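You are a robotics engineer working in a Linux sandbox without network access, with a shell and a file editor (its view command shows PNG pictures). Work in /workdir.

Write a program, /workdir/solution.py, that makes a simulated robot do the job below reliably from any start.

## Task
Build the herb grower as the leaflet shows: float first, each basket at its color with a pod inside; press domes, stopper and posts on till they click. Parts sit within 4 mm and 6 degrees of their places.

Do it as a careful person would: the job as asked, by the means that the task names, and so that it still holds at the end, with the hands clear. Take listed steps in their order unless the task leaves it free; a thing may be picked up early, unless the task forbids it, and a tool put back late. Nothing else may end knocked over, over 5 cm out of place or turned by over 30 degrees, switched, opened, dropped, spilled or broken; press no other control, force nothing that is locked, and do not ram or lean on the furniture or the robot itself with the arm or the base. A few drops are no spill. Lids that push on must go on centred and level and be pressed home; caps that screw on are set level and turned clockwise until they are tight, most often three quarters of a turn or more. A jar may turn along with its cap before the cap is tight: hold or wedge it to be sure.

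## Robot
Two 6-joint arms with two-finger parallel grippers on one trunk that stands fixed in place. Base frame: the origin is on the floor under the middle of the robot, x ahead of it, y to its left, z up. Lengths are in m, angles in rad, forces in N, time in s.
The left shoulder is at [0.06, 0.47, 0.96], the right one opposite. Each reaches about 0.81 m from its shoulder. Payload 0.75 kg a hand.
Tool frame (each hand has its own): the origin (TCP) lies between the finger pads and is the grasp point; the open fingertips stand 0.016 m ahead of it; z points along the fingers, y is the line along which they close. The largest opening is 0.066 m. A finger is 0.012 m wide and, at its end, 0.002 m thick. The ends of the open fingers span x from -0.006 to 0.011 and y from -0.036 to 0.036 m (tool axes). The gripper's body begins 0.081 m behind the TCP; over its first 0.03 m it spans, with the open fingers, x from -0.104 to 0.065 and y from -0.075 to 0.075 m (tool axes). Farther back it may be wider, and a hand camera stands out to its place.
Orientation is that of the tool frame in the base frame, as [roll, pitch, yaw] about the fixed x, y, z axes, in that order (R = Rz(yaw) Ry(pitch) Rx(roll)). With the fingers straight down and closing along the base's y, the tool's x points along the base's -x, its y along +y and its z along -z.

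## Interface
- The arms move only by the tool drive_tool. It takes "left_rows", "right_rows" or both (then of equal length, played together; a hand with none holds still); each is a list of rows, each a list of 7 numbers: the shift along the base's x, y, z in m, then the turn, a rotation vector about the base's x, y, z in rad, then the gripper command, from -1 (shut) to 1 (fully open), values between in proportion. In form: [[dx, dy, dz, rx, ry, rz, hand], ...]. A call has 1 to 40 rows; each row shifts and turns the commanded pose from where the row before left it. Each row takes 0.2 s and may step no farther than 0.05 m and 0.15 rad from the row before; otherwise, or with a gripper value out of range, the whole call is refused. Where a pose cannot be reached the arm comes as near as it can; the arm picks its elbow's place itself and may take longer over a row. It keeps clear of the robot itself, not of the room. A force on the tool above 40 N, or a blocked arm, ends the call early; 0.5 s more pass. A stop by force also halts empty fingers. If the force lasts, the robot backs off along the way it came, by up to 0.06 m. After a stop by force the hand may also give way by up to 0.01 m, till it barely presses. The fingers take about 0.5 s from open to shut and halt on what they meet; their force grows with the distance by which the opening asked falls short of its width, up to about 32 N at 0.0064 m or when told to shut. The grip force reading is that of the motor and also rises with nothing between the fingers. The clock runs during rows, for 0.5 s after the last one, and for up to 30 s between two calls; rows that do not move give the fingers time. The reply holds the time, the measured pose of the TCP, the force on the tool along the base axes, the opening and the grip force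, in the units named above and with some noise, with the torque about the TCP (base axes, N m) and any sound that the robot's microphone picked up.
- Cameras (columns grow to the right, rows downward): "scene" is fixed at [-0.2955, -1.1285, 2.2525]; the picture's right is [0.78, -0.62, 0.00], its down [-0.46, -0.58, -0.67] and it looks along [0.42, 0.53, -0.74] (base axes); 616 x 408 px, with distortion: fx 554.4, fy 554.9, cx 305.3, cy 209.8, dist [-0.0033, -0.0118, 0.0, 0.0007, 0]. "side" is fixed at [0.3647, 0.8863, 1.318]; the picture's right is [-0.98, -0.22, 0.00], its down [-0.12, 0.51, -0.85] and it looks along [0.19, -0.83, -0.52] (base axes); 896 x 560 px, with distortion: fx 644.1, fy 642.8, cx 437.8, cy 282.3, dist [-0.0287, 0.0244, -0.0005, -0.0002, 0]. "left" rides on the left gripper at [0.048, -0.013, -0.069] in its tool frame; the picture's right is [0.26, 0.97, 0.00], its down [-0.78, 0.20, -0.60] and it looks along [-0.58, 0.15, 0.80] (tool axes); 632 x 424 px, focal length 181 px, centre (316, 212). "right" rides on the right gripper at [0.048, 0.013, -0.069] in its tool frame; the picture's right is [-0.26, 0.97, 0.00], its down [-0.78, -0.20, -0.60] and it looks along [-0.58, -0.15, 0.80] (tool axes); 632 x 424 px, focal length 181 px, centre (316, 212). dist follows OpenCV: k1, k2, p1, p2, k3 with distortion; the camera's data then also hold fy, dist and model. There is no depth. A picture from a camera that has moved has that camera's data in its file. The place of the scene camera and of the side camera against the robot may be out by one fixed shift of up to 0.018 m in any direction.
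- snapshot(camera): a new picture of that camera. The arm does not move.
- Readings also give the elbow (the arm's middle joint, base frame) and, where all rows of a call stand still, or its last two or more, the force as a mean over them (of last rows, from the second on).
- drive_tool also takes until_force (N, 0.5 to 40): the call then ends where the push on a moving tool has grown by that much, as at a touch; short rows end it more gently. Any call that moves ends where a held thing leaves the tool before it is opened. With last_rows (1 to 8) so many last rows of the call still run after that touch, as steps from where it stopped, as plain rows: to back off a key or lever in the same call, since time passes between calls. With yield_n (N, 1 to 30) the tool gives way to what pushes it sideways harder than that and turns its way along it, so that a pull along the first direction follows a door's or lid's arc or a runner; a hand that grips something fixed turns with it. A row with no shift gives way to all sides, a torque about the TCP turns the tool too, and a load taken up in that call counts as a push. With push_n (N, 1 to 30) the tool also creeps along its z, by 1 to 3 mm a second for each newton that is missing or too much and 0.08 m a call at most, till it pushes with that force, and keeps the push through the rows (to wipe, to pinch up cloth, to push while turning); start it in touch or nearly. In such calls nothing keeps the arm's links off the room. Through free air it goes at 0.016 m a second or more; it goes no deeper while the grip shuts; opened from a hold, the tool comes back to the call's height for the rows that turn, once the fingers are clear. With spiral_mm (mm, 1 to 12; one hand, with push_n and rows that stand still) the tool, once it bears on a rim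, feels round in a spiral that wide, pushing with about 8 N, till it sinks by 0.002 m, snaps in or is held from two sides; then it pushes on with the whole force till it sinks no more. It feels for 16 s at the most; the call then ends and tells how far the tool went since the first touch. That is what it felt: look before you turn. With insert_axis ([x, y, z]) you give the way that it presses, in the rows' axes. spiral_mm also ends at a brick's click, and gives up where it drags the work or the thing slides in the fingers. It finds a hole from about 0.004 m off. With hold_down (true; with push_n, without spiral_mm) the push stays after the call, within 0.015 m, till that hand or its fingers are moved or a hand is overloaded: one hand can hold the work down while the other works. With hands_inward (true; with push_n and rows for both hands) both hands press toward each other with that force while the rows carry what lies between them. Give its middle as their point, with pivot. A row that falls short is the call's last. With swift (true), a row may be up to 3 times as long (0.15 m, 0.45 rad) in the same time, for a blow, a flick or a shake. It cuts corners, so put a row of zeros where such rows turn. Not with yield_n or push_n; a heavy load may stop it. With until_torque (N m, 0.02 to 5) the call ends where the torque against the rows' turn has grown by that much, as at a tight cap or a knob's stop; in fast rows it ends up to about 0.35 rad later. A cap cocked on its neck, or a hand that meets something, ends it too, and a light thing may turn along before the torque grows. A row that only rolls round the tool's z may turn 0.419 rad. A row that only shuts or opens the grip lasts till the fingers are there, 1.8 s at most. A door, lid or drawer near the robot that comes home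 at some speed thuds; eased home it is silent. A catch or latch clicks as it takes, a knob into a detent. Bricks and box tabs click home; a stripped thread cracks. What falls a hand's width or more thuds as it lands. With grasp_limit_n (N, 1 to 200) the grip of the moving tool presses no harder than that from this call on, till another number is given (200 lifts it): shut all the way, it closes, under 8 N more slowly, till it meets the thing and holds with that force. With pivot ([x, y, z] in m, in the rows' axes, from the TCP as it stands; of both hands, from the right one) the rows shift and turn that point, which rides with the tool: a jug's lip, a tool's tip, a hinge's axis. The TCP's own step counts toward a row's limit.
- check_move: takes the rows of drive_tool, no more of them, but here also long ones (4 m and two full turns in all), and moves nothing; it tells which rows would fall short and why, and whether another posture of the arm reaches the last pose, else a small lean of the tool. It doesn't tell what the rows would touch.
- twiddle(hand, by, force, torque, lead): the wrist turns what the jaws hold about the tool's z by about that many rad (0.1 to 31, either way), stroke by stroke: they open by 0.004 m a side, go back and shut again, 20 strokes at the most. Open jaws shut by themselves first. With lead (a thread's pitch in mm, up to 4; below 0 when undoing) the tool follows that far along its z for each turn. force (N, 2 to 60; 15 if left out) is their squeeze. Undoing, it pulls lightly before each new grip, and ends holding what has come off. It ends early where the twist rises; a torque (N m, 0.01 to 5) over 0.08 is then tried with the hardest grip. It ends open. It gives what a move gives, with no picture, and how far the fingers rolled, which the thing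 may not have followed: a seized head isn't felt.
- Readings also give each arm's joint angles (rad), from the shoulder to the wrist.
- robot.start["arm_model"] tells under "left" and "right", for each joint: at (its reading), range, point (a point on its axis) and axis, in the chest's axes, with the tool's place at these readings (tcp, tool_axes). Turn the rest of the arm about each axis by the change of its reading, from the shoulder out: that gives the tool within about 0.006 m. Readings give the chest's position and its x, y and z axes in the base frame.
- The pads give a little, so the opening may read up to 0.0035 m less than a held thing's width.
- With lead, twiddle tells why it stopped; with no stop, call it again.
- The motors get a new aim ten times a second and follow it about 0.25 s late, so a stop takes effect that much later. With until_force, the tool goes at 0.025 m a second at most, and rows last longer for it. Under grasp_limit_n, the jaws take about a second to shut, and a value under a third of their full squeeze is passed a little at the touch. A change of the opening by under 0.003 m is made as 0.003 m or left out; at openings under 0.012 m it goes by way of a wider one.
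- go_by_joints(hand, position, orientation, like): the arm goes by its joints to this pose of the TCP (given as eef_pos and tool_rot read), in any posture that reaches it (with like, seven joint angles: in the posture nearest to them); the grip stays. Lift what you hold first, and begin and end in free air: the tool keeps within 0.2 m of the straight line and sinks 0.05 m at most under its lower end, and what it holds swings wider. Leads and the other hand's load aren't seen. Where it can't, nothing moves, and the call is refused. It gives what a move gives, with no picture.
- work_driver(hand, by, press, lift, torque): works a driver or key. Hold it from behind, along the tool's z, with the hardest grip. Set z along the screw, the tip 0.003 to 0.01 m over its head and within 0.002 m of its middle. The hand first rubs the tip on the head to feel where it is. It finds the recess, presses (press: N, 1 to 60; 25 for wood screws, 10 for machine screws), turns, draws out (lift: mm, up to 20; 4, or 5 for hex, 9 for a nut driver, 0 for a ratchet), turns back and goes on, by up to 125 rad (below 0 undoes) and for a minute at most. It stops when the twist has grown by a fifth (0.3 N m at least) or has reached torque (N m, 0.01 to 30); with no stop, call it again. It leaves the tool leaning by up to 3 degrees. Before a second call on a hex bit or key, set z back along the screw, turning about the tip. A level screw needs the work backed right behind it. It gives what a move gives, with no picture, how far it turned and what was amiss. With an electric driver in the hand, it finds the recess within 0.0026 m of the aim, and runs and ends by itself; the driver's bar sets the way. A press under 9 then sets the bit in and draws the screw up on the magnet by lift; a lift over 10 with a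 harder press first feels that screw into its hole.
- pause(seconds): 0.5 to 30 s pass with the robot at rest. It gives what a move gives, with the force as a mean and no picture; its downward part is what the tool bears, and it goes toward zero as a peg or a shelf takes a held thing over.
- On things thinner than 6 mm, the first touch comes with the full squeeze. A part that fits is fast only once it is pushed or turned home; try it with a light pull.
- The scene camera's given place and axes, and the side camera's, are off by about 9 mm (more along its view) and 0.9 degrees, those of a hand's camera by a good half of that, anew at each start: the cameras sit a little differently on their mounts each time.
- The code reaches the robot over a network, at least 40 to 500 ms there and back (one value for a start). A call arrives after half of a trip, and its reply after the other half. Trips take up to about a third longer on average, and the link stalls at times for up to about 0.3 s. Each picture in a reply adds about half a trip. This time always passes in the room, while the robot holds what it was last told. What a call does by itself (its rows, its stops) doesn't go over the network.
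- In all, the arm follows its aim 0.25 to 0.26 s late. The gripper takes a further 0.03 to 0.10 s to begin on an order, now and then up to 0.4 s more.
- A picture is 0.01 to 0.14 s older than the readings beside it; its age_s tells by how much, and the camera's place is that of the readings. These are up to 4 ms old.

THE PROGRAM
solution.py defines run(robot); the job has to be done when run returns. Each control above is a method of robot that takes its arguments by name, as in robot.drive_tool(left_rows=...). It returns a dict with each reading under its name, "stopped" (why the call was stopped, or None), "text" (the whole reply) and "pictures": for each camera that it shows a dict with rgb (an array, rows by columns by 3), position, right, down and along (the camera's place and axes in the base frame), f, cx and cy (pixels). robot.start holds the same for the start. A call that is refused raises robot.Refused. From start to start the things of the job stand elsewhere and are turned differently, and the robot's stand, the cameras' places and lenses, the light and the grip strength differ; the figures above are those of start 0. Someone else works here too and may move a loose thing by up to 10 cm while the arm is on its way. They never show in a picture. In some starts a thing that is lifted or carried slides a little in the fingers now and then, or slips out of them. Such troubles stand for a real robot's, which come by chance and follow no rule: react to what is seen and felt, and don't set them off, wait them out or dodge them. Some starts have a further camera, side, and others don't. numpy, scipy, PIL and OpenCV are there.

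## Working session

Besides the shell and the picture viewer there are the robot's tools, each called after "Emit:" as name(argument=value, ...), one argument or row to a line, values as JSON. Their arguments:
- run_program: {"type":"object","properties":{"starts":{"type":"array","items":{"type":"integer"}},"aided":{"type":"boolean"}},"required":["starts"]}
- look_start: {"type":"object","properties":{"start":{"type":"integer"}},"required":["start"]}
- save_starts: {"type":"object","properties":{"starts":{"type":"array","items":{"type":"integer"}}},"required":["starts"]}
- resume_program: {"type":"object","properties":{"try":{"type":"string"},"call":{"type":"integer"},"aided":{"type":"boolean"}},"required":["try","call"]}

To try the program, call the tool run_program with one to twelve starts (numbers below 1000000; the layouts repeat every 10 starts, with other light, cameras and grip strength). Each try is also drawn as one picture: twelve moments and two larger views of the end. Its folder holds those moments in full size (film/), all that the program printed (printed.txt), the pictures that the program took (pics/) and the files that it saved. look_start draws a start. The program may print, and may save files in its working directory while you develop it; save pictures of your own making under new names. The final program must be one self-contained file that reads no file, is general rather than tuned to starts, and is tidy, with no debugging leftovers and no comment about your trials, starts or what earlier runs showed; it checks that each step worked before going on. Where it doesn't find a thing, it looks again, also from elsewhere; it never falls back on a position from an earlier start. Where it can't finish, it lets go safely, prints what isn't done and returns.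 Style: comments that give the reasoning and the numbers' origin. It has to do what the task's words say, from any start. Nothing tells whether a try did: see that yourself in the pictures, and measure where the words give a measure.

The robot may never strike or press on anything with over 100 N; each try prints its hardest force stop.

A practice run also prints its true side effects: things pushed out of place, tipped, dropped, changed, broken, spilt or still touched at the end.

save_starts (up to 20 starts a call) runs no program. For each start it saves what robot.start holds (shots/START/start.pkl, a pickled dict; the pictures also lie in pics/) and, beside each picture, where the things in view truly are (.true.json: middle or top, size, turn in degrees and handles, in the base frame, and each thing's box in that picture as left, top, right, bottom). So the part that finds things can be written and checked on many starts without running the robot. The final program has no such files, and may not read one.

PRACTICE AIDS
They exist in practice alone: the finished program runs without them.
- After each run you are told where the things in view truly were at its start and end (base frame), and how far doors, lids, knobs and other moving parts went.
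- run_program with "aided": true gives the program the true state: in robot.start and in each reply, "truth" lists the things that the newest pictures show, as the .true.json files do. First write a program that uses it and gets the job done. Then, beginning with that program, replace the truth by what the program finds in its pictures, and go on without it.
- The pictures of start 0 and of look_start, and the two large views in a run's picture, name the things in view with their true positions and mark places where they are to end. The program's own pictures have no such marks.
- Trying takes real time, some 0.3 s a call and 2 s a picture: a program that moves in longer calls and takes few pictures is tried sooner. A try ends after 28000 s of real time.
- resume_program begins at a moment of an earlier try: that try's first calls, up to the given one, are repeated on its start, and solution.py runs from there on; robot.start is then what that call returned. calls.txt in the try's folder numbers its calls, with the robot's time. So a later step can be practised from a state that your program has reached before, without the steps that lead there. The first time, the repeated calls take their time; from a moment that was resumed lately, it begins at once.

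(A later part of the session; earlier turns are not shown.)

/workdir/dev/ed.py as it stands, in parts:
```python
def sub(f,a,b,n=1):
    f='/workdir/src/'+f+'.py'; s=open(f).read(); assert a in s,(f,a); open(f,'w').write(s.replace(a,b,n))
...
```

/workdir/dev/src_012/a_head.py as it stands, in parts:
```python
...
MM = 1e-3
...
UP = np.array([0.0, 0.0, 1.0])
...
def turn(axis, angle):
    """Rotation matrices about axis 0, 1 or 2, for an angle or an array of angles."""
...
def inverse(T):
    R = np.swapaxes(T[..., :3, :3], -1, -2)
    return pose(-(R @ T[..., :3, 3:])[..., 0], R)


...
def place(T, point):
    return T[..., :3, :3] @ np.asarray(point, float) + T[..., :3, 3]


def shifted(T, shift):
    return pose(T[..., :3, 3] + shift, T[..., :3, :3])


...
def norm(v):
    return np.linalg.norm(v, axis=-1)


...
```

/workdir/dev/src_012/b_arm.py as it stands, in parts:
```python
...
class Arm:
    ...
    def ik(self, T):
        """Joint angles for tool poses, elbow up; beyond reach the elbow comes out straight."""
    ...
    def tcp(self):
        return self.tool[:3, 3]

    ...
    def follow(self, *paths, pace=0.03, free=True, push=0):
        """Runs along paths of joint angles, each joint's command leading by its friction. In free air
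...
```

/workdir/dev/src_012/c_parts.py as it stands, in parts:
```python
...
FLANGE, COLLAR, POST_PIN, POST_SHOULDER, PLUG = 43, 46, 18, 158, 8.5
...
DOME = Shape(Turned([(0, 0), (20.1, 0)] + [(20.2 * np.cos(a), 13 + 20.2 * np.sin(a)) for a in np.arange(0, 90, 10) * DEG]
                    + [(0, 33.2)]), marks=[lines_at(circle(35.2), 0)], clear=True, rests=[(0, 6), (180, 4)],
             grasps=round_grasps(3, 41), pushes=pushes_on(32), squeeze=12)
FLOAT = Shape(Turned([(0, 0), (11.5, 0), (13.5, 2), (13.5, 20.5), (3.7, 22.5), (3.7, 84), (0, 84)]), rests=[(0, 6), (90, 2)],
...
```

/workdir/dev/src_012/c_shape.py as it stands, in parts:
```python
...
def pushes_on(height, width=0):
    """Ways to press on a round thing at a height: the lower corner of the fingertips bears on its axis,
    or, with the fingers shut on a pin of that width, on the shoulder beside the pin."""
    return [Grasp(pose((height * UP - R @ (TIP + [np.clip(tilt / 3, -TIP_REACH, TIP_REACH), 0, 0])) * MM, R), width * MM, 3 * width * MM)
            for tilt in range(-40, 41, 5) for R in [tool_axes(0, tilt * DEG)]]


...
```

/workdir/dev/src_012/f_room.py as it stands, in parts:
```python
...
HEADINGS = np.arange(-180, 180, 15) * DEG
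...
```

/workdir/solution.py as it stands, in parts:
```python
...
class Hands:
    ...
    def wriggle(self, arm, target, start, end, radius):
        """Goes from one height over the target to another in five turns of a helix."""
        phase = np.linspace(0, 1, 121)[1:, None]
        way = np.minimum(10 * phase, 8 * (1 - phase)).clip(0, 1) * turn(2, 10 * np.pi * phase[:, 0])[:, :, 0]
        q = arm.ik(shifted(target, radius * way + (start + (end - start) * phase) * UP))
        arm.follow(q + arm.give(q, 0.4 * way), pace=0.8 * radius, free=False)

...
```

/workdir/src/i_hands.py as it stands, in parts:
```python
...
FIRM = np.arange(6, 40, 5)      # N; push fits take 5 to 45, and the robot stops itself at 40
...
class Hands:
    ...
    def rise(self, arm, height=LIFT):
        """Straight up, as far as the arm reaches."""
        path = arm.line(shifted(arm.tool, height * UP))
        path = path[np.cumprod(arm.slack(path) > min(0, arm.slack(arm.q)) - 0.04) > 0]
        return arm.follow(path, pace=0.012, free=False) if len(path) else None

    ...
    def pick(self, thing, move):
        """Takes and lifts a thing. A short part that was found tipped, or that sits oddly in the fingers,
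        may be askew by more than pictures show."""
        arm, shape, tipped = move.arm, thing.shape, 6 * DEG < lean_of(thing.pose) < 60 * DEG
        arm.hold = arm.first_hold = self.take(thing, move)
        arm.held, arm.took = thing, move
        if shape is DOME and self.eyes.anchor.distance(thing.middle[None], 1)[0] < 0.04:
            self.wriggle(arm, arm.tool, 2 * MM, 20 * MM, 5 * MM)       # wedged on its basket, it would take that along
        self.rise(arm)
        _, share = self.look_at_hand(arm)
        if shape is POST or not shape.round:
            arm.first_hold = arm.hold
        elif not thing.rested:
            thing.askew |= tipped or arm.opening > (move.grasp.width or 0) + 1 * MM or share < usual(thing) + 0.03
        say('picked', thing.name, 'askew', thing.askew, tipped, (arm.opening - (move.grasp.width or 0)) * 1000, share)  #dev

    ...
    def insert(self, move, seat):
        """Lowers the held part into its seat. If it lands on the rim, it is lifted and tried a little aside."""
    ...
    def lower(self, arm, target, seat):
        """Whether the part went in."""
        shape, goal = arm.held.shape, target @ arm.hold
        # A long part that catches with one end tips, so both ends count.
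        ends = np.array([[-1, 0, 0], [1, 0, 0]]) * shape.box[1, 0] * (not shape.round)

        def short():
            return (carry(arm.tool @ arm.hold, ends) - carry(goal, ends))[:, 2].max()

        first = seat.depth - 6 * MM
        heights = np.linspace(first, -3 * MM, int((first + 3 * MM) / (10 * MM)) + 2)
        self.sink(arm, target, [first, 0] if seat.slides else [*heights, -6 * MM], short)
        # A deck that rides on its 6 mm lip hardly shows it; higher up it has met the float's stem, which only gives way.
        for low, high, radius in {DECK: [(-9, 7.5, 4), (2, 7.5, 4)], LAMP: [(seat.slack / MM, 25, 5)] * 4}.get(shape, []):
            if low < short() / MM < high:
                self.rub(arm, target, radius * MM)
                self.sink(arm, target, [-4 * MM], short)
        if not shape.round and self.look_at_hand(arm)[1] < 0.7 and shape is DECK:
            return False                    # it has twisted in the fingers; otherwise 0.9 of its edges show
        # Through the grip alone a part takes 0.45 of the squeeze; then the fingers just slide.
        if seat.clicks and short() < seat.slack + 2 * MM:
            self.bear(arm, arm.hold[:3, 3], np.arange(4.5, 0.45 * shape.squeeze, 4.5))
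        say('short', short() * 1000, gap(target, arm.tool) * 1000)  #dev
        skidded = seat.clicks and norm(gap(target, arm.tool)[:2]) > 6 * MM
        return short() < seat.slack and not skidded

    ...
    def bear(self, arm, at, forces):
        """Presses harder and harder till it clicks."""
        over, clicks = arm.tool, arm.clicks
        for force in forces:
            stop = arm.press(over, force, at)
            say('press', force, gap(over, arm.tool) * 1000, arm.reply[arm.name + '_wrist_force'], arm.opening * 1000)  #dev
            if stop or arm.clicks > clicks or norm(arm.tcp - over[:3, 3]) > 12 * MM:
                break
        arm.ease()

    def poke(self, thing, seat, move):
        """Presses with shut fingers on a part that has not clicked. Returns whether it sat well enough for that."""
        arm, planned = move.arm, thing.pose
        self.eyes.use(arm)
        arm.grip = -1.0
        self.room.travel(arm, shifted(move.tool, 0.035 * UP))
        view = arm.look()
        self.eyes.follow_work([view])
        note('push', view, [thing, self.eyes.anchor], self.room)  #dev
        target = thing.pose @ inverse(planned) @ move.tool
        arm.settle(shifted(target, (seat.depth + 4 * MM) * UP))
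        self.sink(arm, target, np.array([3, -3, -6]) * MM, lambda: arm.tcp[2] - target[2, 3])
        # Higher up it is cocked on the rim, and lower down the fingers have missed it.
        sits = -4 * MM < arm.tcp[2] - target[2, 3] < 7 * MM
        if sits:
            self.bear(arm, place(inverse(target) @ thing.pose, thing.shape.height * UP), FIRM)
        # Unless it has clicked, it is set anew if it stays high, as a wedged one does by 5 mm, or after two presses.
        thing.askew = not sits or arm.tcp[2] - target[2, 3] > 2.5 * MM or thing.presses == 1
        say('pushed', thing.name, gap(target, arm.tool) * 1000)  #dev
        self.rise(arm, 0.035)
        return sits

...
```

```bash
cd /workdir && cat src/h_eyes.py src/j_job.py
```

```text
# ---------------------------------------------------------------- looking

# Tool poses that show the whole work place, 6 cm above the tallest part, and that turn the hand
# enough to calibrate the arm: x, y (m), heading and tilt (degrees).
SURVEY = {"left": [(.50, .45, 0, 10), (.53, .47, -60, 5), (.57, .48, -110, 15), (.48, .37, -160, -15), (.56, .37, 65, 15),
                   (.51, .40, -20, 30), (.52, .29, -80, 25), (.45, .18, -35, 25), (.44, .13, 35, 10), (.50, .25, -130, 10)],
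          "right": [(.49, -.31, 0, 10), (.55, -.33, 75, 15), (.52, -.25, 130, 5), (.45, -.30, 170, -20), (.55, -.35, 20, 35),
                    (.51, -.28, -50, 10), (.49, -.19, 40, 25), (.42, -.12, -15, 15), (.47, -.13, 105, 15), (.42, -.08, 55, 40)]}
SURVEY_HEIGHT = {"left": 1.0, "right": 0.98}
WORK_PLACE = (0.3, -0.6), (0.88, 0.76)
FOUND = 0.28                # a thing that is there scores about 0.5, a bare place at most 0.15
PADS = (TIP - 5 * UP) * MM  # where the fingertips bear on a thing, in the tool frame


def usual(thing):
    """The least share of its edges that a thing usually shows in a close picture. A dome's are faint,
    and a post mirrors its surroundings."""
    return 0.5 if thing.shape in (DOME, POST) else 0.62


def levelled(thing):
    """The thing's pose without a lean that is too slight to be real."""
    if lean_of(thing.pose) > min(6 * DEG, 6 * MM / (thing.shape.height if thing.shape.round else thing.shape.radius)):
        return thing.pose
    R = turn(2, heading_of(thing.pose))
    return pose(thing.middle - R @ thing.shape.middle, R)


class Eyes:
    """Keeps the room's picture of the things true."""

    def __init__(self, room, arms):
        self.room, self.arms, self.surveys = room, arms, 0

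    def park(self, arm):
        home = pose([0.28, 0.56 * arm.side, 1.08], tool_axes(0.3 * arm.side, 0))
        if norm(arm.tcp - home[:3, 3]) > 0.05:
            self.room.travel(arm, home)

    def use(self, arm):
        """Only one arm is over the table at a time."""
        for other in self.arms:
            if other is not arm:
                self.park(other)

    def survey(self):
        """Pictures of the whole work place; each survey looks from other sides than the one before."""
        views, swivel = [], (0, 25, -25)[self.surveys % 3]
        self.surveys += 1
        for arm in self.arms:
            self.use(arm)
            for x, y, heading, tilt in SURVEY[arm.name]:
                T = pose([x, y, SURVEY_HEIGHT[arm.name]], tool_axes((heading + swivel) * DEG, tilt * DEG))
                if arm.slack(arm.ik(T)) > 0 and self.room.clearance(arm, arm.ik(T), arm.opening, loaded=True) > 0.02:
                    self.room.travel(arm, T)
                    views.append(arm.look())
        return views

    def locate(self, alike, poses, views):
        """Gives things of one kind the best of these poses, once fitted. Returns those that got none."""
        missing = list(alike)
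        others = [thing for thing in self.room.things if thing not in alike]
        for score, edges, paint, trial in second_thoughts(alike[0], ranked(alike[0], poses, views, others), views, others):
            taken = any(norm(trial.middle - thing.middle) < 0.02 for thing in alike if thing not in missing)
            clear = trial.shape.round or alike[0].pose is None or edges > usual(trial) - 0.04
            if missing and score > FOUND and clear and not taken:
                thing = missing.pop(0)
                say('locate', thing.name, edges, paint, 'lean', lean_of(trial.pose) / DEG, trial.middle * 1000, '' if thing.pose is None else (trial.middle - thing.middle) * 1000)  #dev
                self.put(thing, levelled(trial))
            elif missing and not taken: say('  weak', trial.name, edges, paint, trial.middle * 1000)  #dev
        return missing

    def put(self, thing, T):
        """The trough, and once it is on the deck, stand for all that is mounted."""
        if thing in self.room.work and thing is self.anchor:
            self.room.move_work(thing.pose, T)
        thing.pose = T
        if thing not in self.room.things:
            self.room.things.append(thing)

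    @property
    def anchor(self):
        return next((thing for thing in self.room.work if thing.shape is DECK), self.room.work[0])

    def candidates(self, thing, views, low, high, places):
        """Poses that a thing's paint suggests: on the table or a tray, or on the deck once that is on."""
        room = self.room
        if thing.shape is POST:
            return tipped(thing.at(pose(thing.pose[:3, 3]))) if lean_of(thing.pose) < 30 * DEG else []
        poses = guesses(thing, views, room.table, low, high, places)
        if not thing.shape.round and thing.pose is not None:
            # Left at its seat, a long part may ride 16 mm high on the posts' pins or the float's stem.
            level = thing.middle[2] - thing.shape.middle[2] - thing.shape.rests[0][1]
            for raised in (0, 8 * MM, 16 * MM) if level > room.table + 0.02 else ():
                poses += guesses(thing, views, level + raised, low, high, 1)
            # A close look may not show which end is which, but no push turns a thing right round.
            return [T @ pose(R=turn(2, np.pi * (T[:3, 0] @ thing.pose[:3, 0] < 0))) for T in poses]
        if thing.shape.clear and room.work:
            thing = Thing(thing.name, thing.shape, thing.paints + ["grey"])
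            poses += guesses(thing, views, room.table, low, high, places)
        if room.work and self.anchor.shape is DECK and thing.shape.round:
            def over_deck(T):
                return (np.abs(place(inverse(self.anchor.pose) @ T, thing.shape.middle)[:2]) < DECK.box[1, :2]).all()

            poses = [T for T in poses if not over_deck(T)]
            if (np.abs(self.anchor.middle[:2] - np.add(low, high) / 2) < np.subtract(high, low) / 2 + 0.13).all():
                poses += filter(over_deck, guesses(thing, views, room.table + (RIM + 3) * MM, low, high, places))
        return poses

    def looks(self, arm, thing, distance, count):
        self.use(arm)
        views = []
        for _ in range(count):
            views.append(self.room.look_at(arm, thing, distance + 0.5 * thing.shape.radius, views))
        return views

    def inspect(self, thing, arm):
        """Finds out from two sides how a thing lies. If it has gone, it is looked for in the 10 cm
        around, then everywhere."""
        thing.views, work = [], self.room.work
        if thing.shape is TROUGH:
            self.put(thing, shifted(thing.pose, (self.room.table - thing.pose[2, 3]) * UP))
        for reach, distance, count in ((0.02, 0.17, 2), (0.13, 0.27, 3), (None, 0, 0)):
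            views = self.looks(arm, thing, distance, count) if reach else self.survey()
            if count == 2 and thing is not self.anchor and self.anchor.distance(thing.middle[None], 1)[0] < 0.04:
                self.follow_work(views)
            spot = thing.middle[:2]
            area = (spot - reach - thing.shape.radius, spot + reach + thing.shape.radius) if reach else WORK_PLACE
            missing = self.locate([thing], [thing.pose] + self.candidates(thing, views, *area, 2), views)
            for view in views: note('inspect', view, [thing], self.room)  #dev
            if missing:
                continue
            if count != 2:
                views = self.looks(arm, thing, 0.17, 2)
                self.confirm(thing, views, 3, 3, 3 * (lean_of(thing.pose) > 0))
            thing.views = views
            for other in self.room.things:
                if other is not thing and other.shape.round and other not in work + [arm.held]:
                    if norm(other.middle - thing.middle) < 0.12:
                        self.confirm(other, views, 2.5, 2)
            return
        raise Trouble(f"the {thing.name} is nowhere to be seen")

    def measure(self, thing, arm):
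        """Makes the pose of a part in its seat exact. If it is not there, it is left without views,
        to be searched for."""
        views = self.looks(arm, thing, 0.17, 2)
        self.follow_work(views)
        if thing.shape is POST and not thing.clicked:
            self.locate([thing], self.candidates(thing, views, *WORK_PLACE, 1), views)
        there = self.confirm(thing, views, 0.8 if thing.shape is POST else 1.5, 2.5, 1.5) or 0
        thing.views = views if there > usual(thing) or thing.clicked else []
        for view in views: note('measure', view, [thing], self.room)  #dev

    def confirm(self, thing, views, shift, height, lean=None):
        """How well a thing shows where it was, as the share of its edges: 0 if it is not there, None if
        the pictures show too little of that place. If it is there, its pose is made exact. Shift, height
        (mm) and lean (degrees) say how far off it may be; unless told otherwise, a level thing stays level."""
        trial, views = thing.at(thing.pose), showing(thing, views)
        others = [other for other in self.room.things if other is not thing]
        if sum(len(view.edges(thing, others)[0]) for view in views) < (20 if thing.shape.round else 35):
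            say('confirm', thing.name, 'hidden')  #dev
            return None
        lean = 2 * (lean_of(thing.pose) > 1 * DEG or thing.shape is POST) if lean is None else lean
        edges = fit(trial, views, spread(trial, shift, height, lean, 2 if thing.shape.round else 1), others)
        paint = likeness(trial, views, others) if thing.shape.round and not thing.shape.clear else 1
        say('confirm', thing.name, edges, paint, (trial.middle - thing.middle) * 1000, gap(thing.pose, trial.pose)[3:] / DEG)  #dev
        if edges < usual(thing) - 0.12 or paint < 0.15:
            return 0
        self.put(thing, trial.pose)
        return edges

    def follow_work(self, views):
        """Keeps track of the trough and all that is on it. Past a long part so little of it shows
        that the fit could slide along the line of sight, so its height is then taken as known."""
        hidden = views[0].arm.held and not views[0].arm.held.shape.round
        if self.confirm(self.anchor, views, *((1.2, 0.3) if hidden else (2.5, 1.5))) == 0:
            self.anchor.views = []
            note('work gone', views[-1], [self.anchor], self.room)  #dev
            raise Trouble("the trough is not where it was")

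    def in_hand(self, arm, view):
        """Measures how the held thing sits, and returns the share of its edges that fit. The pads fix
        it across; along them it may have slid or swung. One picture tells little of its distance or of
        a short thing's swing, so the way it was taken counts till it has clearly changed."""
        thing, R, pads = arm.held, view.tool[:3, :3], place(view.tool, PADS)
        others, results = [other for other in self.room.things if other is not thing], []
        down = -UP - R[:, 1] * (R[:, 1] @ -UP)
        step = min(10 * MM / thing.shape.radius, 11 * DEG)
        swings = [k * step for k in sorted(range(-6, 7), key=abs) if abs(k) * step < 40 * DEG]
        slips = [(slide, turn(1, swing)) for slide in (0, 5 * MM, 10 * MM) for swing in swings]
        if thing.shape is DECK:                 # the pads have only its 8 mm edge, so it also tips endwise
            slips = [(0, turn(1, swing) @ turn(0, tip)) for swing in swings[:7] for tip in swings[:5]]
        if thing.shape is POST:                 # its top, close to the camera, stands in front of the fingers
            view = view.without_fingers()
            slips = [(slide * MM, turn(1, swing * DEG)) for slide in (0, -4, 4, 8, 12, 16, 20) for swing in sorted(range(-15, 16, 3), key=abs)]
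        loose = 1 if arm.took.grasp.width else 2.5
        swing = 2 * loose * min(1, thing.shape.radius / 0.05) ** 3
        for slide, slip in slips:
            trial = thing.at(shifted(view.tool @ pose(PADS, slip) @ pose(-PADS) @ arm.first_hold, slide * down))
            S = np.zeros((6, 7))
            S[:3, :3] = loose * R * [1 * MM, 0.5 * MM, 1 * MM]
            S[3:, 3:6] = R * np.array([loose, 3.5 if results else swing, loose]) * DEG
            S[:3, 3:6], S[:3, 6] = np.cross(S[3:, 3:6].T, trial.pose[:3, 3] - pads).T, down * (2.5 if results else 1) * MM
            edges, paint = fit(trial, [view], S, others, shake=0.15 * MM), likeness(trial, [view], others)
            if thing.shape is POST:
                score = edges + ends_shown(trial, view, others) - 0.04 * bool(results) - 0.004 * abs(slide / MM)
            else:
                # By chance a wrong pose finds up to 0.15 more of its edges than a fair one; a real slip shows far more.
                score = edges + 0.2 * paint * (not thing.shape.clear) - (0.18 if thing.shape.round else 0.06) * bool(results)
            results.append((score, edges, paint, trial))
            if len(results) == 1 and edges > 0.82 and thing.shape is not POST:
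                break
        _, edges, paint, trial = best = max(results, key=lambda result: result[0])
        hold = inverse(view.tool) @ trial.pose
        say('in hand', thing.name, [r[3] for r in results].index(trial), edges, paint, 'first', results[0][1], results[0][2], (place(hold @ inverse(arm.first_hold), PADS) - PADS) * 1000, gap(arm.first_hold, hold)[3:] / DEG, 'w', arm.opening * 1000)  #dev
        if edges > (0.4 if best is results[0] else 0.6):
            arm.hold, thing.pose = hold, arm.tool @ hold
            if best is not results[0]:
                arm.first_hold = hold
        return edges

    def label_colours(self, deck, views, colours):
        """The colours in the order of the deck's labels."""
        patch = np.array([(x, y, PLATE) for x in range(-20, 21, 4) for y in (-10, -8, 8, 10)])
        points = np.array([carry(deck.pose, (patch + [*label, 0]) * MM) for label in LABELS])
        share = {colour: votes(showing(deck, views)[:6], [colour], points).mean(1) for colour in colours}
        say('labels', {c: np.round(s * 100) for c, s in share.items()})  #dev
        return max(itertools.permutations(colours), key=lambda order: sum(share[c][k] for k, c in enumerate(order)))


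# ---------------------------------------------------------------- the job

COLOURS = ("green", "purple", "yellow", "red")


class Job:
    def __init__(self, robot):
        self.arms = [Arm(robot, "left"), Arm(robot, "right")]
        self.room = Room()
        self.eyes, self.planner = Eyes(self.room, self.arms), Planner(self.room, self.arms)
        self.hands = Hands(self.room, self.eyes)
        self.trough, self.deck = Thing("trough", TROUGH, ["white"]), Thing("deck", DECK, ["bamboo"])
        self.lamp, self.float = Thing("lamp bar", LAMP, ["white"]), Thing("float", FLOAT, ["cork", "orange"])
        self.stopper = Thing("stopper", STOPPER, ["blue"])
        self.baskets = [Thing(f"{colour} basket", BASKET, [colour]) for colour in COLOURS]
        self.pods = [Thing("pod", POD, ["peat"]) for _ in COLOURS]
        self.domes = [Thing("dome", DOME, ["clear"]) for _ in COLOURS]
        self.posts = [Thing("post", POST) for _ in SOCKETS]
        self.trays = [Thing("small tray", SMALL_TRAY, ["grey", "clear"]), Thing("large tray", LARGE_TRAY, ["grey", "clear", "bamboo"])]
        self.leaflet = Thing("leaflet", LEAFLET, ["white"])
        self.left_to_do, self.drags = ["everything"], 0

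    def take_stock(self):
        """Calibrates the arms and finds all things, the large and plain ones first."""
        eyes, room, views = self.eyes, self.room, []
        for arm in self.arms:
            self.hands.rise(arm, max(1.04 - arm.tcp[2], 0.005))
        kinds = [[thing] for thing in (self.leaflet, self.trough, self.deck, self.lamp, *self.baskets, self.float, self.stopper)]
        kinds += [self.pods, self.trays[:1], self.domes, self.trays[1:], self.posts]
        for _ in range(3):
            views += eyes.survey()
            calibrate(self.arms, views)
            for k, alike in enumerate(kinds):
                if k == 0 or alike and alike[0].shape is DOME:
                    for arm in self.arms:
                        arm.paints = paints_of([view for view in views if view.arm is arm], self.trays[0])
                kinds[k] = alike and eyes.locate(alike, self.places_for(alike, views), views)
            if not any(kinds):
                break
        else:
            raise Trouble("these are nowhere to be seen: " + ", ".join(thing.name for alike in kinds for thing in alike))
        room.table, room.work = np.mean([tray.pose[2, 3] for tray in self.trays]), [self.trough]
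        # The lamp bar looks the same either way round; it is taken to lie as the deck beside it does.
        if self.lamp.pose[:3, 0] @ self.deck.pose[:3, 0] < 0:
            self.lamp.pose = self.lamp.pose @ pose(R=turn(2, np.pi))
        order = eyes.label_colours(self.deck, views, COLOURS)
        self.baskets = [self.baskets[COLOURS.index(colour)] for colour in order]
        note('stock', views[-1], [], room)  #dev

    def places_for(self, alike, views):
        """The large tray is mostly covered and the posts have no colour, so what they are next to leads to them."""
        shape, tray = alike[0].shape, self.trays[1]
        if shape is LEAFLET:
            return leaflet_guesses(views, self.room.table)
        if shape is POST:
            return [] if tray.pose is None else [tray.pose @ pose(np.array([*socket, 8]) * MM) for socket in SOCKETS]
        if shape is LARGE_TRAY:
            return [] if self.deck.pose is None else [self.deck.pose @ pose([0, -0.062, -0.020])]
        return self.eyes.candidates(alike[0], views, *WORK_PLACE, len(alike) + 2)

    def stages(self):
        """The leaflet's steps: for each seat the parts that fit it."""
        trough, deck = [self.trough], [self.deck]
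        ears = [Seat("post", trough, (x, 0, EAR_TOP - POST_PIN), POST_PIN, 10, clicks=True) for x in (-EAR_X, EAR_X)]
        return [[(Seat("float", trough, (*STEM_HOLE, FLOOR), 34, 7), [self.float])],
                [(Seat("deck", trough, (0, 0, RIM), 28, 4), deck)],
                [(Seat(basket.name, deck, (*hole, PLATE - FLANGE), FLANGE, 6), [basket])
                 for basket, hole in zip(self.baskets, BASKET_HOLES)],
                [(Seat(f"pod in the {basket.name}", [basket], (0, 0, 3), 29, 7, slides=26), self.pods) for basket in self.baskets],
                [(Seat(f"dome on the {basket.name}", [basket], (0, 0, COLLAR), 12, 7.5, clicks=True), self.domes)
                 for basket in self.baskets],
                [(Seat("stopper", deck, (*FILL_HOLE, PLATE - PLUG), PLUG, 5.5, clicks=True), [self.stopper])],
                [(ear, self.posts) for ear in ears],
                [(Seat("lamp bar", self.posts, (0, 0, POST_SHOULDER), 16.5, 5.5), [self.lamp])]]

    def nearest_arm(self, thing):
        return min(self.arms, key=lambda arm: norm(arm.shoulder - thing.middle) + 0.3 * norm(arm.tcp - thing.middle))

    def place_trough(self):
        """Drags the trough nearer if the deck, a post or the lamp bar would hardly reach it."""
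        pin = EAR_TOP - POST_PIN
        loads = [(self.deck, (0, 0, RIM)), (self.lamp, (0, 0, pin + POST_SHOULDER))]
        loads += [(post, (x, 0, pin)) for post, x in zip(self.posts, (-EAR_X, EAR_X))]
        while not self.trough.views:
            self.eyes.inspect(self.trough, self.nearest_arm(self.trough))
            goal = self.planner.better_place(self.trough, [(thing, pose(np.array(point) * MM)) for thing, point in loads])
            if goal is not None and self.drags < 4:
                self.drags, self.trough.views = self.drags + 1, []
                self.hands.drag(self.trough, self.planner.wall_pinch(self.trough, goal), goal)

    def recover(self, thing):
        """After a mishap the part is looked at anew, and also for whether it has left the hand."""
        thing.views = []
        for arm in self.arms:
            if arm.held:
                arm.ease()
                if arm.opening < 2 * MM:
                    arm.held, thing.askew, thing.rested = None, False, False
                    thing.pose = thing.shape.resting(thing.middle * [1, 1, 0] + self.room.table * UP)
                    self.hands.rise(arm, 0.03)

    def advance(self, thing, seat):
        """One step of the part's way to its seat."""
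        holder = next((arm for arm in self.arms if arm.held is thing), None)
        anchor = self.eyes.anchor
        if holder and not anchor.views and not thing.shape.round:
            self.hands.put_back(holder)         # a long part hides too much to search with it in hand
        elif not anchor.views and anchor is self.trough and not holder:
            self.place_trough()
        elif not anchor.views:
            self.eyes.inspect(anchor, holder or self.nearest_arm(anchor))
        elif holder:
            try:
                move = self.planner.next_move(thing, seat.release)
            except Trouble:
                self.hands.put_back(holder)
                raise
            say('place', thing.name, move.arm.name, move.last, move.cost)  #dev
            self.hands.insert(move, seat) if move.last else self.hands.set_down(holder, move.tool, holder.hold)
        elif not thing.views:
            self.eyes.inspect(thing, self.nearest_arm(thing))
        elif seat.holds(thing):
            self.room.work.append(thing)
        else:
            move = self.planner.pick(thing, seat.release)
            say('pick', thing.name, move.arm.name, move.cost)  #dev
            # A long part will hide its seat, so that is measured first.
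            unseen = [base for base in seat.bases if move.last and not thing.shape.round and not base.seen_by(move.arm)]
            if unseen:
                (self.eyes.inspect if unseen[0] is anchor else self.eyes.measure)(unseen[0], move.arm)
            elif not thing.seen_by(move.arm):
                self.eyes.inspect(thing, move.arm)
            else:
                self.hands.pick(thing, move)

    def secure(self, thing, seat):
        """Presses on a part till it clicks. One that sits well and has stood three hard presses is in."""
        if not self.eyes.anchor.views:
            self.eyes.inspect(self.eyes.anchor, self.nearest_arm(thing))
        move, clicks = self.planner.pushing(thing), [arm.clicks for arm in self.arms]
        if thing.shape is POST:
            self.eyes.measure(thing, move.arm)
            pressed = bool(thing.views) and self.hands.drive_in(thing, seat, self.planner.pushing(thing))
        else:
            pressed = self.hands.poke(thing, seat, move)
        thing.clicked, thing.presses = clicks != [arm.clicks for arm in self.arms], thing.presses + pressed
        if thing.clicked:
            thing.askew = False
        elif pressed and thing.presses >= 3 and not thing.askew:
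            print(f"The {seat.name} sits in its place, but no click was heard.")
        else:
            self.room.work.remove(thing)
            raise Trouble(f"the {thing.name} does not click")

    def mount(self, thing, seat):
        steps = iter(range(80))
        for patience in reversed(range(10)):
            try:
                while thing not in self.room.work:
                    if next(steps, None) is None:
                        raise Trouble(f"the {thing.name} does not get to its place")
                    self.advance(thing, seat)
                if seat.clicks and not thing.clicked:
                    self.secure(thing, seat)
                return
            except Trouble as trouble:
                say('TROUBLE', trouble)  #dev
                self.recover(thing)
                if not patience:
                    raise

    def build(self):
        self.take_stock()
        stages = self.stages()
        stages = [stages[k] for k in globals().get('ONLY', range(8))]  #dev
        self.left_to_do = [seat.name for stage in stages for seat, _ in stage]
        for stage in stages:
            while stage:
                # Standing parts go first and near ones before far ones: that makes room round the others.
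                seat, thing = min(((seat, thing) for seat, parts in stage for thing in parts if thing not in self.room.work),
                                  key=lambda pair: (lean_of(pair[1].pose) > 0.5) + norm(self.nearest_arm(pair[1]).shoulder - pair[1].middle))
                say('=====', seat.name)  #dev
                if thing.shape is LAMP and (self.posts[1].middle - self.posts[0].middle) @ self.trough.pose[:3, 0] < 0:
                    self.posts.reverse()
                self.mount(thing, seat)
                stage[:] = [entry for entry in stage if entry[0] is not seat]
                self.left_to_do.remove(seat.name)

    def clear_away(self):
        for arm in sorted(self.arms, key=lambda arm: not arm.held):
            try:
                if arm.held:
                    self.hands.put_away(arm)
                self.eyes.park(arm)
            except Trouble as trouble:
                print(f"The {arm.name} hand stays where it is: {trouble}.")


def run(robot):
    robot = Log(robot)  #dev
    job = Job(robot)
    try:
        job.build()
    except Trouble as trouble:
        print(f"Stopped because {trouble}. Not done: {', '.join(job.left_to_do)}.")
    job.clear_away()
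```

```bash
cd /workdir && cat src/c_shape.py exp/dome.py; cat dev/ed.py; cat dev/o7.py
```

```text
# ---------------------------------------------------------------- shapes (given in mm)

def rounded(length, width, corner, x=0, y=0):
    """Outline of a rectangle with round corners."""
    angle = (np.linspace(0, 90, 7) + 90 * np.arange(4)[:, None]) * DEG
    middles = np.array([[1, 1], [-1, 1], [-1, -1], [1, -1]]) * (np.array([length, width]) / 2 - corner) + [x, y]
    return (middles[:, None] + corner * np.stack([np.cos(angle), np.sin(angle)], -1)).reshape(-1, 2)


def circle(diameter, x=0, y=0):
    return rounded(diameter, diameter, diameter / 2, x, y)


def ring(outer, inner, foot, top):
    """Profile of a tube, from its diameters and heights."""
    return [(inner / 2, foot), (outer / 2, foot), (outer / 2, top), (inner / 2, top)]


def along_outline(outline, count=None):
    """Evenly spaced points on a closed outline, and its direction at each."""
    closed = np.vstack([outline, outline[:1]]).astype(float)
    length = np.r_[0, np.cumsum(norm(np.diff(closed, axis=0)) + 1e-9)]
    count = count or int(length[-1] / np.clip(length[-1] / 36, 2, 8))
    marks = (np.arange(count) + 0.5) * length[-1] / count
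    side = np.searchsorted(length, marks) - 1
    return np.transpose([np.interp(marks, length, c) for c in closed.T]), unit(np.diff(closed, axis=0))[side]


def lines_at(outline, height):
    """An outline as sharp edges: rows of a point (m) and the edge's direction there."""
    points, directions = along_outline(outline)
    return np.c_[points * MM, np.full(len(points), height * MM), directions, np.zeros(len(points))]


class Section:
    """Signed distances (m, below 0 inside) to a plane figure: an outline with holes."""

    def __init__(self, outlines):
        corners = np.vstack(outlines)
        self.cell = 0.25 if np.ptp(corners, axis=0).min() < 60 else 0.5
        self.low = corners.min(0) - 20
        self.size = ((corners.max(0) + 20 - self.low) / self.cell).astype(int)
        inside = np.zeros(self.size[::-1], np.uint8)
        cv2.fillPoly(inside, [np.int32(np.round((o - self.low) / self.cell)) for o in outlines], 1)
        self.table = self.cell * (cv2.distanceTransform(1 - inside, cv2.DIST_L2, 5) + 0.5 * inside
                                  - cv2.distanceTransform(inside, cv2.DIST_L2, 5))

    def __call__(self, u, v):
        u, v = (u / MM - self.low[0]) / self.cell + 0.5, (v / MM - self.low[1]) / self.cell + 0.5
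        i, j = np.clip(u, 0, self.size[0] - 1), np.clip(v, 0, self.size[1] - 1)
        beyond = np.hypot(u - i, v - j)
        return MM * (self.table[j.astype(int), i.astype(int)] + 0.7 * self.cell * beyond)


class Turned:
    """A profile of (radius, height), listed outward and up, turned about an upright axis."""

    def __init__(self, profile, x=0, y=0):
        profile = np.array(profile, float)
        self.axis = np.array([x, y, 0]) * MM
        self.section = Section([np.where(profile[:, :1] == 0, profile - [15, 0], profile)])
        sides = unit(np.roll(profile, -1, 0) - profile)
        sharp = ((sides * np.roll(sides, 1, 0)).sum(1) < 0.85) & (profile[:, 0] > 0)
        self.lines = np.vstack([lines_at(circle(2 * r, x, y), z) for r, z in profile[sharp]])
        points, directions = along_outline(profile, 60)
        self.walls = np.c_[points * MM, directions][(directions[:, 1] > 0.2) & (points[:, 0] > 0)]
        self.box = np.array([[-1, -1, 0], [1, 1, 0]]) * profile[:, 0].max() + [x, y, 0]
        self.box[:, 2] = profile[:, 1].min(), profile[:, 1].max()

    def distance(self, p):
        return self.section(np.hypot(p[..., 0] - self.axis[0], p[..., 1] - self.axis[1]), p[..., 2])

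    def limbs(self, eye):
        """Where sight lines from the eye graze the round wall."""
        r, z, outward, upward = self.walls.T
        x, y, height = eye - self.axis
        cosine = (r + outward / upward * (height - z)) / max(np.hypot(x, y), 1e-6)
        rows = []
        for side in (1, -1):
            angle = np.arctan2(y, x) + side * np.arccos(np.clip(cosine, -1, 1))
            c, s = np.cos(angle), np.sin(angle)
            points = np.c_[r * c, r * s, z] + self.axis
            rows.append(np.c_[points, unit(np.cross(np.c_[upward * c, upward * s, -outward], points - eye))])
        return np.vstack(rows)[np.tile(np.abs(cosine) < 1, 2)]


class Slab:
    """An outline with holes, raised between two heights."""

    def __init__(self, foot, top, *outlines):
        self.foot, self.top, self.section = foot * MM, top * MM, Section(outlines)
        self.lines = np.vstack([lines_at(outline, top) for outline in outlines] + [lines_at(outlines[0], foot)])
        self.box = np.array([[*outlines[0].min(0), foot], [*outlines[0].max(0), top]])

    def distance(self, p):
        flat, high = self.section(p[..., 0], p[..., 1]), np.maximum(p[..., 2] - self.top, self.foot - p[..., 2])
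        return np.hypot(np.maximum(flat, 0), np.maximum(high, 0)) + np.minimum(np.maximum(flat, high), 0)

    def limbs(self, eye):
        return np.zeros((0, 6))


# A fingertip, from its outline in pictures (mm): its middle in the tool frame, and half its width.
TIP, TIP_REACH = np.array([2.4, 0, 16]), 3.4


class Grasp:
    """The tool's pose in a thing's frame, the thing's width there, how far the fingers open beforehand,
    and how much the planner shuns it."""

    def __init__(self, T, width, opening, cost=0.0):
        self.pose, self.width, self.opening, self.cost = T, width, opening, cost


def pinch(point, heading, tilt, depth, width, play=11, cost=0.0):
    """A grasp whose fingertips go by a depth beyond a point of the thing."""
    R = tool_axes(heading * DEG, tilt * DEG)
    return Grasp(pose((point - R @ (TIP - depth * UP)) * MM, R), width * MM, (width + play) * MM, cost)


def round_grasps(low, width, *girths, back=60):
    """Grasps at all angles to a round thing's axis. From its top end the corners of the fingertips
    come down to the height low, tilted back by no more than back; at the edge of the reach they may also stop short.
    From its side or foot they take it at one of the girths, each a height and a diameter."""
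    grasps = []
    for tilt, short in [(tilt, 0) for tilt in range(-back, 61, 10)] + [(35, 0), (45, 0), (45, 6), (50, 6), (55, 6)]:
        across, along = abs(np.sin(tilt * DEG)), np.cos(tilt * DEG)
        height = low + (6 * along + TIP_REACH) * across
        grasps.append(pinch([0, 0, height], 0, tilt, 6 * across - short, width, cost=short / 8))
    return grasps + [pinch([0, 0, height], 0, side * tilt, 5, diameter, cost=0.2)
                     for height, diameter in girths for tilt in range(75, 151, 15) for side in (1, -1)]


def pushes_on(height, width=0):
    """Ways to press on a round thing at a height: the lower corner of the fingertips bears on its axis,
    or, with the fingers shut on a pin of that width, on the shoulder beside the pin."""
    return [Grasp(pose((height * UP - R @ (TIP + [np.clip(tilt / 3, -TIP_REACH, TIP_REACH), 0, 0])) * MM, R), width * MM, 3 * width * MM)
            for tilt in range(-40, 41, 5) for R in [tool_axes(0, tilt * DEG)]]


class Shape:
    """A part's solids and the lines printed on it. Its origin is the middle of its foot. rests lists
    the ways it may be found: by how many degrees it leans, and how high its support usually is."""

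    def __init__(self, *solids, marks=(), hidden=(), clear=False, weight=0.1, rests=((0, 0),), grasps=(), pushes=(), squeeze=32):
        self.solids, self.clear, self.weight = solids + tuple(hidden), clear, weight
        self.grasps, self.pushes, self.squeeze = list(grasps), list(pushes), squeeze
        self.shown, self.rests = solids, [(lean * DEG, height * MM) for lean, height in rests]
        self.round = len(solids) == 1 and isinstance(solids[0], Turned)
        self.lines = np.vstack([solid.lines for solid in solids] + list(marks))
        corners = np.vstack([solid.box for solid in self.solids]) * MM
        self.box = np.array([corners.min(0), corners.max(0)])
        self.middle, self.height = self.box.mean(0), self.box[1, 2]
        self.radius = norm(self.box[1] - self.middle)
        # Points all over it, some 8 mm apart, to tell what it would touch.
        points = np.vstack([self.lines[:, :3]] + [solid.limbs(np.array([*eye, 0]))[:, :3]
                                                   for solid in solids for eye in ((1, 0), (0, 1))])
        self.skin = points[np.unique(np.round(points / (8 * MM)), axis=0, return_index=True)[1]]

    def distance(self, points):
        return np.min([solid.distance(points) for solid in self.solids], axis=0)

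    def edges(self, eye):
        return np.vstack([self.lines] + [solid.limbs(eye) for solid in self.shown])

    def resting(self, spot, lean=0.0, yaw=0.0):
        """Its pose with its middle over a spot of a level surface, leaning toward the yaw."""
        R = turn(2, yaw) @ turn(1, lean)
        lowest = (self.lines[:, :3] @ turn(1, lean)[2]).min() if lean else 0
        return pose(spot - R @ self.middle * [1, 1, 0] - lowest * UP, R)


class Thing:
    def __init__(self, name, shape, paints=(), T=None):
        self.name, self.shape, self.paints, self.pose = name, shape, paints, T
        self.views = []         # close pictures of it where it is now
        self.clicked, self.presses = False, 0
        self.askew = False      # it may sit otherwise than believed, so it has to be set down and taken anew
        self.rested = False     # it has been set down on a level place
        self.doubts = 0         # how often a close look found it less clearly than usual

    def seen_by(self, arm):
        """The two arms disagree by a few millimetres, so each measures for itself what it handles."""
        return len(self.views) > 1 and self.views[0].arm is arm

    def at(self, T):
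        return Thing(self.name, self.shape, self.paints, T)

    @property
    def middle(self):
        return place(self.pose, self.shape.middle)

    def distance(self, points, beyond=0.02):
        """Signed distances of points from the thing; for those farther off, just a bound."""
        local = (points - self.pose[:3, 3]) @ self.pose[:3, :3]
        distance = np.maximum(self.shape.box[0] - local, local - self.shape.box[1]).max(-1)
        near = distance < beyond
        if near.any():
            distance[near] = self.shape.distance(local[near])
        return distance

ONLY=[1,2,4]
_mount,_lower=Job.mount,Hands.lower
_X={'n':None}
def _m(self,thing,seat):
    if thing.shape is DOME:
        if _X['n'] is None: _X['n']=int(abs(self.arms[0].errors[0])*1e7)%4; _X['rng']=np.random.default_rng(int(abs(self.arms[0].errors[1])*1e7))
        _X['n']+=1; _X['v']=_X['n']%4; DOME.squeeze=(12,32,12,20)[_X['v']]; _X['first']=True
    return _mount(self,thing,seat)
def _l(self,arm,target,seat):
    if arm.held.shape is not DOME: return _lower(self,arm,target,seat)
    v=_X['v']
    if _X['first']:
        _X['first']=False; target=shifted(target,2*MM*turn(2,_X['rng'].uniform(0,6.283))[:,0])
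        above=shifted(target,18*MM*UP); arm.follow(arm.line(above),pace=.004); arm.settle(above,within=.7*MM)
    say('variant',v,arm.opening*1000)
    goal=target@arm.hold; short=lambda: arm.tcp[2]-target[2,3]
    if v in(0,3):
        self.wriggle(arm,target,13.5*MM,4*MM,3*MM)
    elif v==2:
        def P(u,d,z,a): return pose(goal[:3,3]+d*MM*u+z*MM*UP,spin(a*DEG*np.cross(UP,u))@goal[:3,:3])@inverse(arm.hold)
        us=turn(2,HEADINGS[::2])[:,:,0]
        def sc(u):
            q=arm.ik(np.array([P(u,3.5,11.5,12),P(u,-2.5,11.5,12)])); return min(arm.slack(q).min(),.1)*10+min(self.room.clearance(arm,q,arm.opening,seat.bases).min()/MM,3)+arm.ik(P(u,3.5,11.5,12))[2]
        u=max(us,key=sc)
        arm.follow(arm.line(P(u,3.5,20,12)),pace=.006); arm.settle(P(u,3.5,20,12))
        W=[P(u,3.5,11.5,12),P(u,-2.5,11.5,12),P(u,-2.5,7.8,0),P(u,0,4,0)]
        arm.follow(*[arm.line(b,a) for a,b in zip([None]+W,W)],pace=.0025,free=False)
    else:
        self.sink(arm,target,[6*MM],short)
    say('mid',short()*1000)
    self.sink(arm,target,np.array([2,-3,-6])*MM,short)
    if short()<seat.slack+2*MM: self.bear(arm, arm.hold[:3, 3], np.arange(4.5, 0.45 * DOME.squeeze, 4.5))
    say('short', short() * 1000, gap(target, arm.tool) * 1000)
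    return short()<seat.slack and norm(gap(target, arm.tool)[:2]) < 6 * MM
Job.mount,Hands.lower=_m,_l
def sub(f,a,b,n=1):
    f='/workdir/src/'+f+'.py'; s=open(f).read(); assert a in s,(f,a); open(f,'w').write(s.replace(a,b,n))
def between(f,a,b,new):
    f='/workdir/src/'+f+'.py'; s=open(f).read(); i=s.index(a); j=s.index(b,i+1) if b else len(s); open(f,'w').write(s[:i]+new+s[j:])
from nv import *
def setup(run,tag='hover'):
    R=Run(run); t0=[int(l.split()[0]) for l in open(R.d+'/out.txt') if 'improvise yellow' in l][0]
    n=[n for n in R.N if n['t']<=t0+1][-1]; room=Room(); room.table=n['table']; room.things=[mk(*x) for x in n['room']]
    return R,room,[t for t in room.things if 'yellow' in t.name][0]
def search(room,thing,arm,wd,cap,wl,seed=0,wc=0):
        chance=np.random.default_rng(seed)
        outward = np.arctan2(*(thing.middle - arm.shoulder)[1::-1]) / DEG
        low = np.array([6, -1, -wc, 9, outward - 45, 0, -100, 20])
        high = np.array([thing.shape.height / MM - 4, 6, wc, 16, outward + 45, 65, 100, 66])
        x = chance.uniform(low, high, (40000, 8))
        for narrowing in 0.08 * 0.85 ** np.arange(18):
            x[:, 7] = np.round(x[:, 7] / 3) * 3
            R = tool_axes(x[:, 4] * DEG, x[:, 5] * DEG) @ turn(2, x[:, 6] * DEG)
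            T = pose(carry(thing.pose, x[:, :1] * MM * UP) - (R @ x[:, 1:4, None])[..., 0] * MM, R)
            skew, awkward = np.abs(R[:, :, 1] @ thing.pose[:3, 2]), strain(arm, T)
            rm = np.full(len(x), -np.inf)
            for opening in np.unique(x[:, 7]):
                some = np.isfinite(awkward) & (skew < 0.45) & (x[:, 7] == opening)
                if some.any():
                    rm[some] = np.min([room.clearance(arm, arm.ik(shifted(T[some], height * UP)), opening * MM) for height in (0.5 * MM, 20 * MM)], axis=0) / MM
            best = np.argsort(awkward + 3 * skew + wd * x[:, 3] - np.minimum(rm, cap)+wl*np.abs(R[:,2,1]))[:60]
            b=best[0]; out=(x[b].round(0),round(rm[b],1),'skew',round(skew[b],2),'slope',round(R[b,2,1],2),'elbow',round(arm.ik(T[b])[2],2),round(awkward[b],1)); Tb=T[b]; ob=x[b,7]
            x = np.vstack([x[best], np.repeat(x[best], 25, 0) + chance.normal(size=(1500, 8)) * (high - low) * narrowing]); x = np.clip(x, low, high)
        sp=hand_spheres(ob*MM,arm.side); d=room.distance(carry(Tb,sp[:,:3]))-sp[:,3]; k=np.argsort(d)[:3]
        print(wd,cap,wl,wc,*out,(sp[k,:3]*1000).round().tolist())
if __name__=='__main__':
  for run in sys.argv[1:]:
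    R,room,th=setup(run); print(run,th.middle*1000)
    for a in ((.3,5,0,0,1),(.5,3.5,0,0,1),(.5,3.5,0,1,1),(.5,3.5,0,0,2.5),(.5,3.5,0,1,2.5)): search(room,th,R.arms['right'],*a)
```

```bash
cd /workdir && python - <<'E'
import sys; sys.path.insert(0,'dev')
from ed import *
sub('i_hands',"""            self.wriggle(arm, arm.tool, 2 * MM, 20 * MM, 5 * MM)       # wedged on its basket, it would take that along
""","""            # Wedged on its basket it would take that along; a small circle lets the deck knock the basket off.
            self.rise(arm, 16 * MM)
            arm.follow(arm.ik(shifted(arm.tool, 6 * MM * turn(2, HEADINGS)[:, :, 0])), pace=0.004, free=False)
""")
sub('c_parts',"pushes=pushes_on(32), squeeze=12)","pushes=pushes_on(32), squeeze=30)")
sub('i_hands',"""        heights = np.linspace(first, -3 * MM, int((first + 3 * MM) / (10 * MM)) + 2)
""","""        heights = np.linspace(first, -3 * MM, int((first + 3 * MM) / ((5 if shape is DOME else 10) * MM)) + 2)
""")
sub('i_hands',"np.arange(4.5, 0.45 * shape.squeeze, 4.5))","np.linspace(0, 0.45 * shape.squeeze, 4)[1:])")
sub('j_job',"(0, 0, COLLAR), 12, 7.5, clicks=True)","(0, 0, COLLAR), 12, 5, clicks=True)")
sub('i_hands',"""            if stop or arm.clicks > clicks or norm(arm.tcp - over[:3, 3]) > 12 * MM:
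""","""            # Bare fingertips that drift aside are about to skid off.
            drift = arm.tcp - over[:3, 3]
            if stop or arm.clicks > clicks or norm(drift) > 12 * MM or not arm.held and norm(drift[:2]) > 4.5 * MM:
""")
sub('i_hands',"""        sits = -4 * MM < arm.tcp[2] - target[2, 3] < 7 * MM
        if sits:
            self.bear(arm, place(inverse(target) @ thing.pose, thing.shape.height * UP), FIRM)
""","""        sits = -4 * MM < arm.tcp[2] - target[2, 3] < 7 * MM
        pushed = place(inverse(target) @ thing.pose, thing.shape.height * UP)
        if sits:
            clicks = arm.clicks
            self.bear(arm, pushed, FIRM[:2])
            if arm.clicks == clicks and arm.tcp[2] - target[2, 3] < 3.5 * MM:      # pressed hard, a cocked one would spring off
                self.bear(arm, pushed, FIRM[2:])
""")
E
grep -n "pushed" runs/013_start*/out.txt | head -40; ls runs | grep -E "start(4|14|24|34|44|54|64|74|84|94|104)$"; ls runs/013_start104 runs/013_start104/pics | head -30
```

```text
runs/013_start76/out.txt:396:1070 pushed dome [ 0.9  0.   0.9 -5.9 -8.2  0.8]
runs/013_start76/out.txt:526:1358 pushed dome [  0.6  -1.6   2.1 -10.2  -8.4   0.1]
runs/013_start77/out.txt:364:967 pushed dome [-1.   0.1  0.7 -4.9  2.7  1.7]
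runs/013_start77/out.txt:487:1215 pushed dome [-1.3 -0.7  2.4 -1.9 -0.4  5. ]
runs/013_start77/out.txt:549:1373 pushed dome [-0.5  0.3  1.8 -2.3 -0.9 -0.4]
runs/013_start78/out.txt:391:953 pushed dome [  0.7  -0.7   1.5  16.2 -16.5  -6.2]
runs/013_start78/out.txt:472:1136 pushed dome [ -5.6  -0.5   0.3 -15.6  21.5  18.6]
runs/013_start78/out.txt:542:1280 pushed dome [ 0.4 -0.2 -0.1 -6.  -7.6  2.6]
runs/013_start79/out.txt:361:844 pushed dome [ 1.3 -0.7 -0.4 -8.9 -8.8  6.6]
runs/013_start80/out.txt:379:912 pushed dome [ 1.  -0.2  0.5 -2.3 -6.3 -0.4]
runs/013_start80/out.txt:443:1036 pushed dome [  0.4  -0.9   9.7  -7.1 -11.1  -5.6]
runs/013_start80/out.txt:588:1331 pushed dome [ 0.1 -0.9  1.4 -5.8 -8.1  4.6]
runs/013_start81/out.txt:388:1150 pushed dome [ 3.8  3.  -0.3  3.4  5.4  9.4]
runs/013_start81/out.txt:448:1302 pushed dome [ 2.  -0.6  8.3 -6.2 -6.4  1.1]
runs/013_start81/out.txt:558:1602 pushed dome [-0.2 -0.9  0.7 -1.9 -2.2 -8.2]
runs/013_start81/out.txt:614:1766 pushed dome [-0.   0.7  1.2  1.6  1.3  0.9]
runs/013_start82/out.txt:362:799 pushed dome [0.9 0.8 1.9 1.4 4.1 3.4]
runs/013_start82/out.txt:401:884 pushed dome [ 0.1  0.2  1.7  9.  -3.1  1.3]
runs/013_start82/out.txt:470:1023 pushed dome [  3.4  -8.2  -1.5  -5.7  17.  -19.6]
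runs/013_start83/out.txt:386:1022 pushed dome [ -0.3   0.9   0.4 -14.1   4.2   5.4]
runs/013_start83/out.txt:446:1181 pushed dome [ 0.1  0.1  1.2 -2.9  3.   0.8]
runs/013_start83/out.txt:561:1444 pushed dome [ 0.4 -0.3  1.6 -8.9 -3.5  1.2]
runs/013_start84/out.txt:429:970 pushed dome [ 1.3  0.7 -0.9 -8.9  3.5  3.7]
runs/013_start84/out.txt:489:1100 pushed dome [-0.1 -0.2  1.2 -0.3 -2.3 -7.2]
runs/013_start84/out.txt:550:1239 pushed dome [  0.2   0.    1.6 -14.1  -5.6   7. ]
runs/013_start85/out.txt:350:939 pushed dome [  0.3  -0.6  -0.  -10.7  -8.5   4.7]
runs/013_start85/out.txt:475:1214 pushed dome [-0.5  0.   1.2  0.2 -8.6 -7.5]
runs/013_start85/out.txt:531:1360 pushed dome [-0.5  0.4  1.6 -2.2 -2.5 -0.3]
007_start24
008_start34
009_start34
010_start44
011_start54
012_start64
012_start74
013_start104
013_start84
013_start94
runs/013_start104:
calls.txt
film
film.png
log.pkl
notes.pkl
out.txt
pics
printed.txt
solution.py

runs/013_start104/pics:
000_left.json
000_left.png
000_right.json
000_right.png
000_scene.json
000_scene.png
000_side.json
000_side.png
006_left.json
006_left.png
009_left.json
009_left.png
011_left.json
011_left.png
014_left.json
014_left.png
017_left.json
017_left.png
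```

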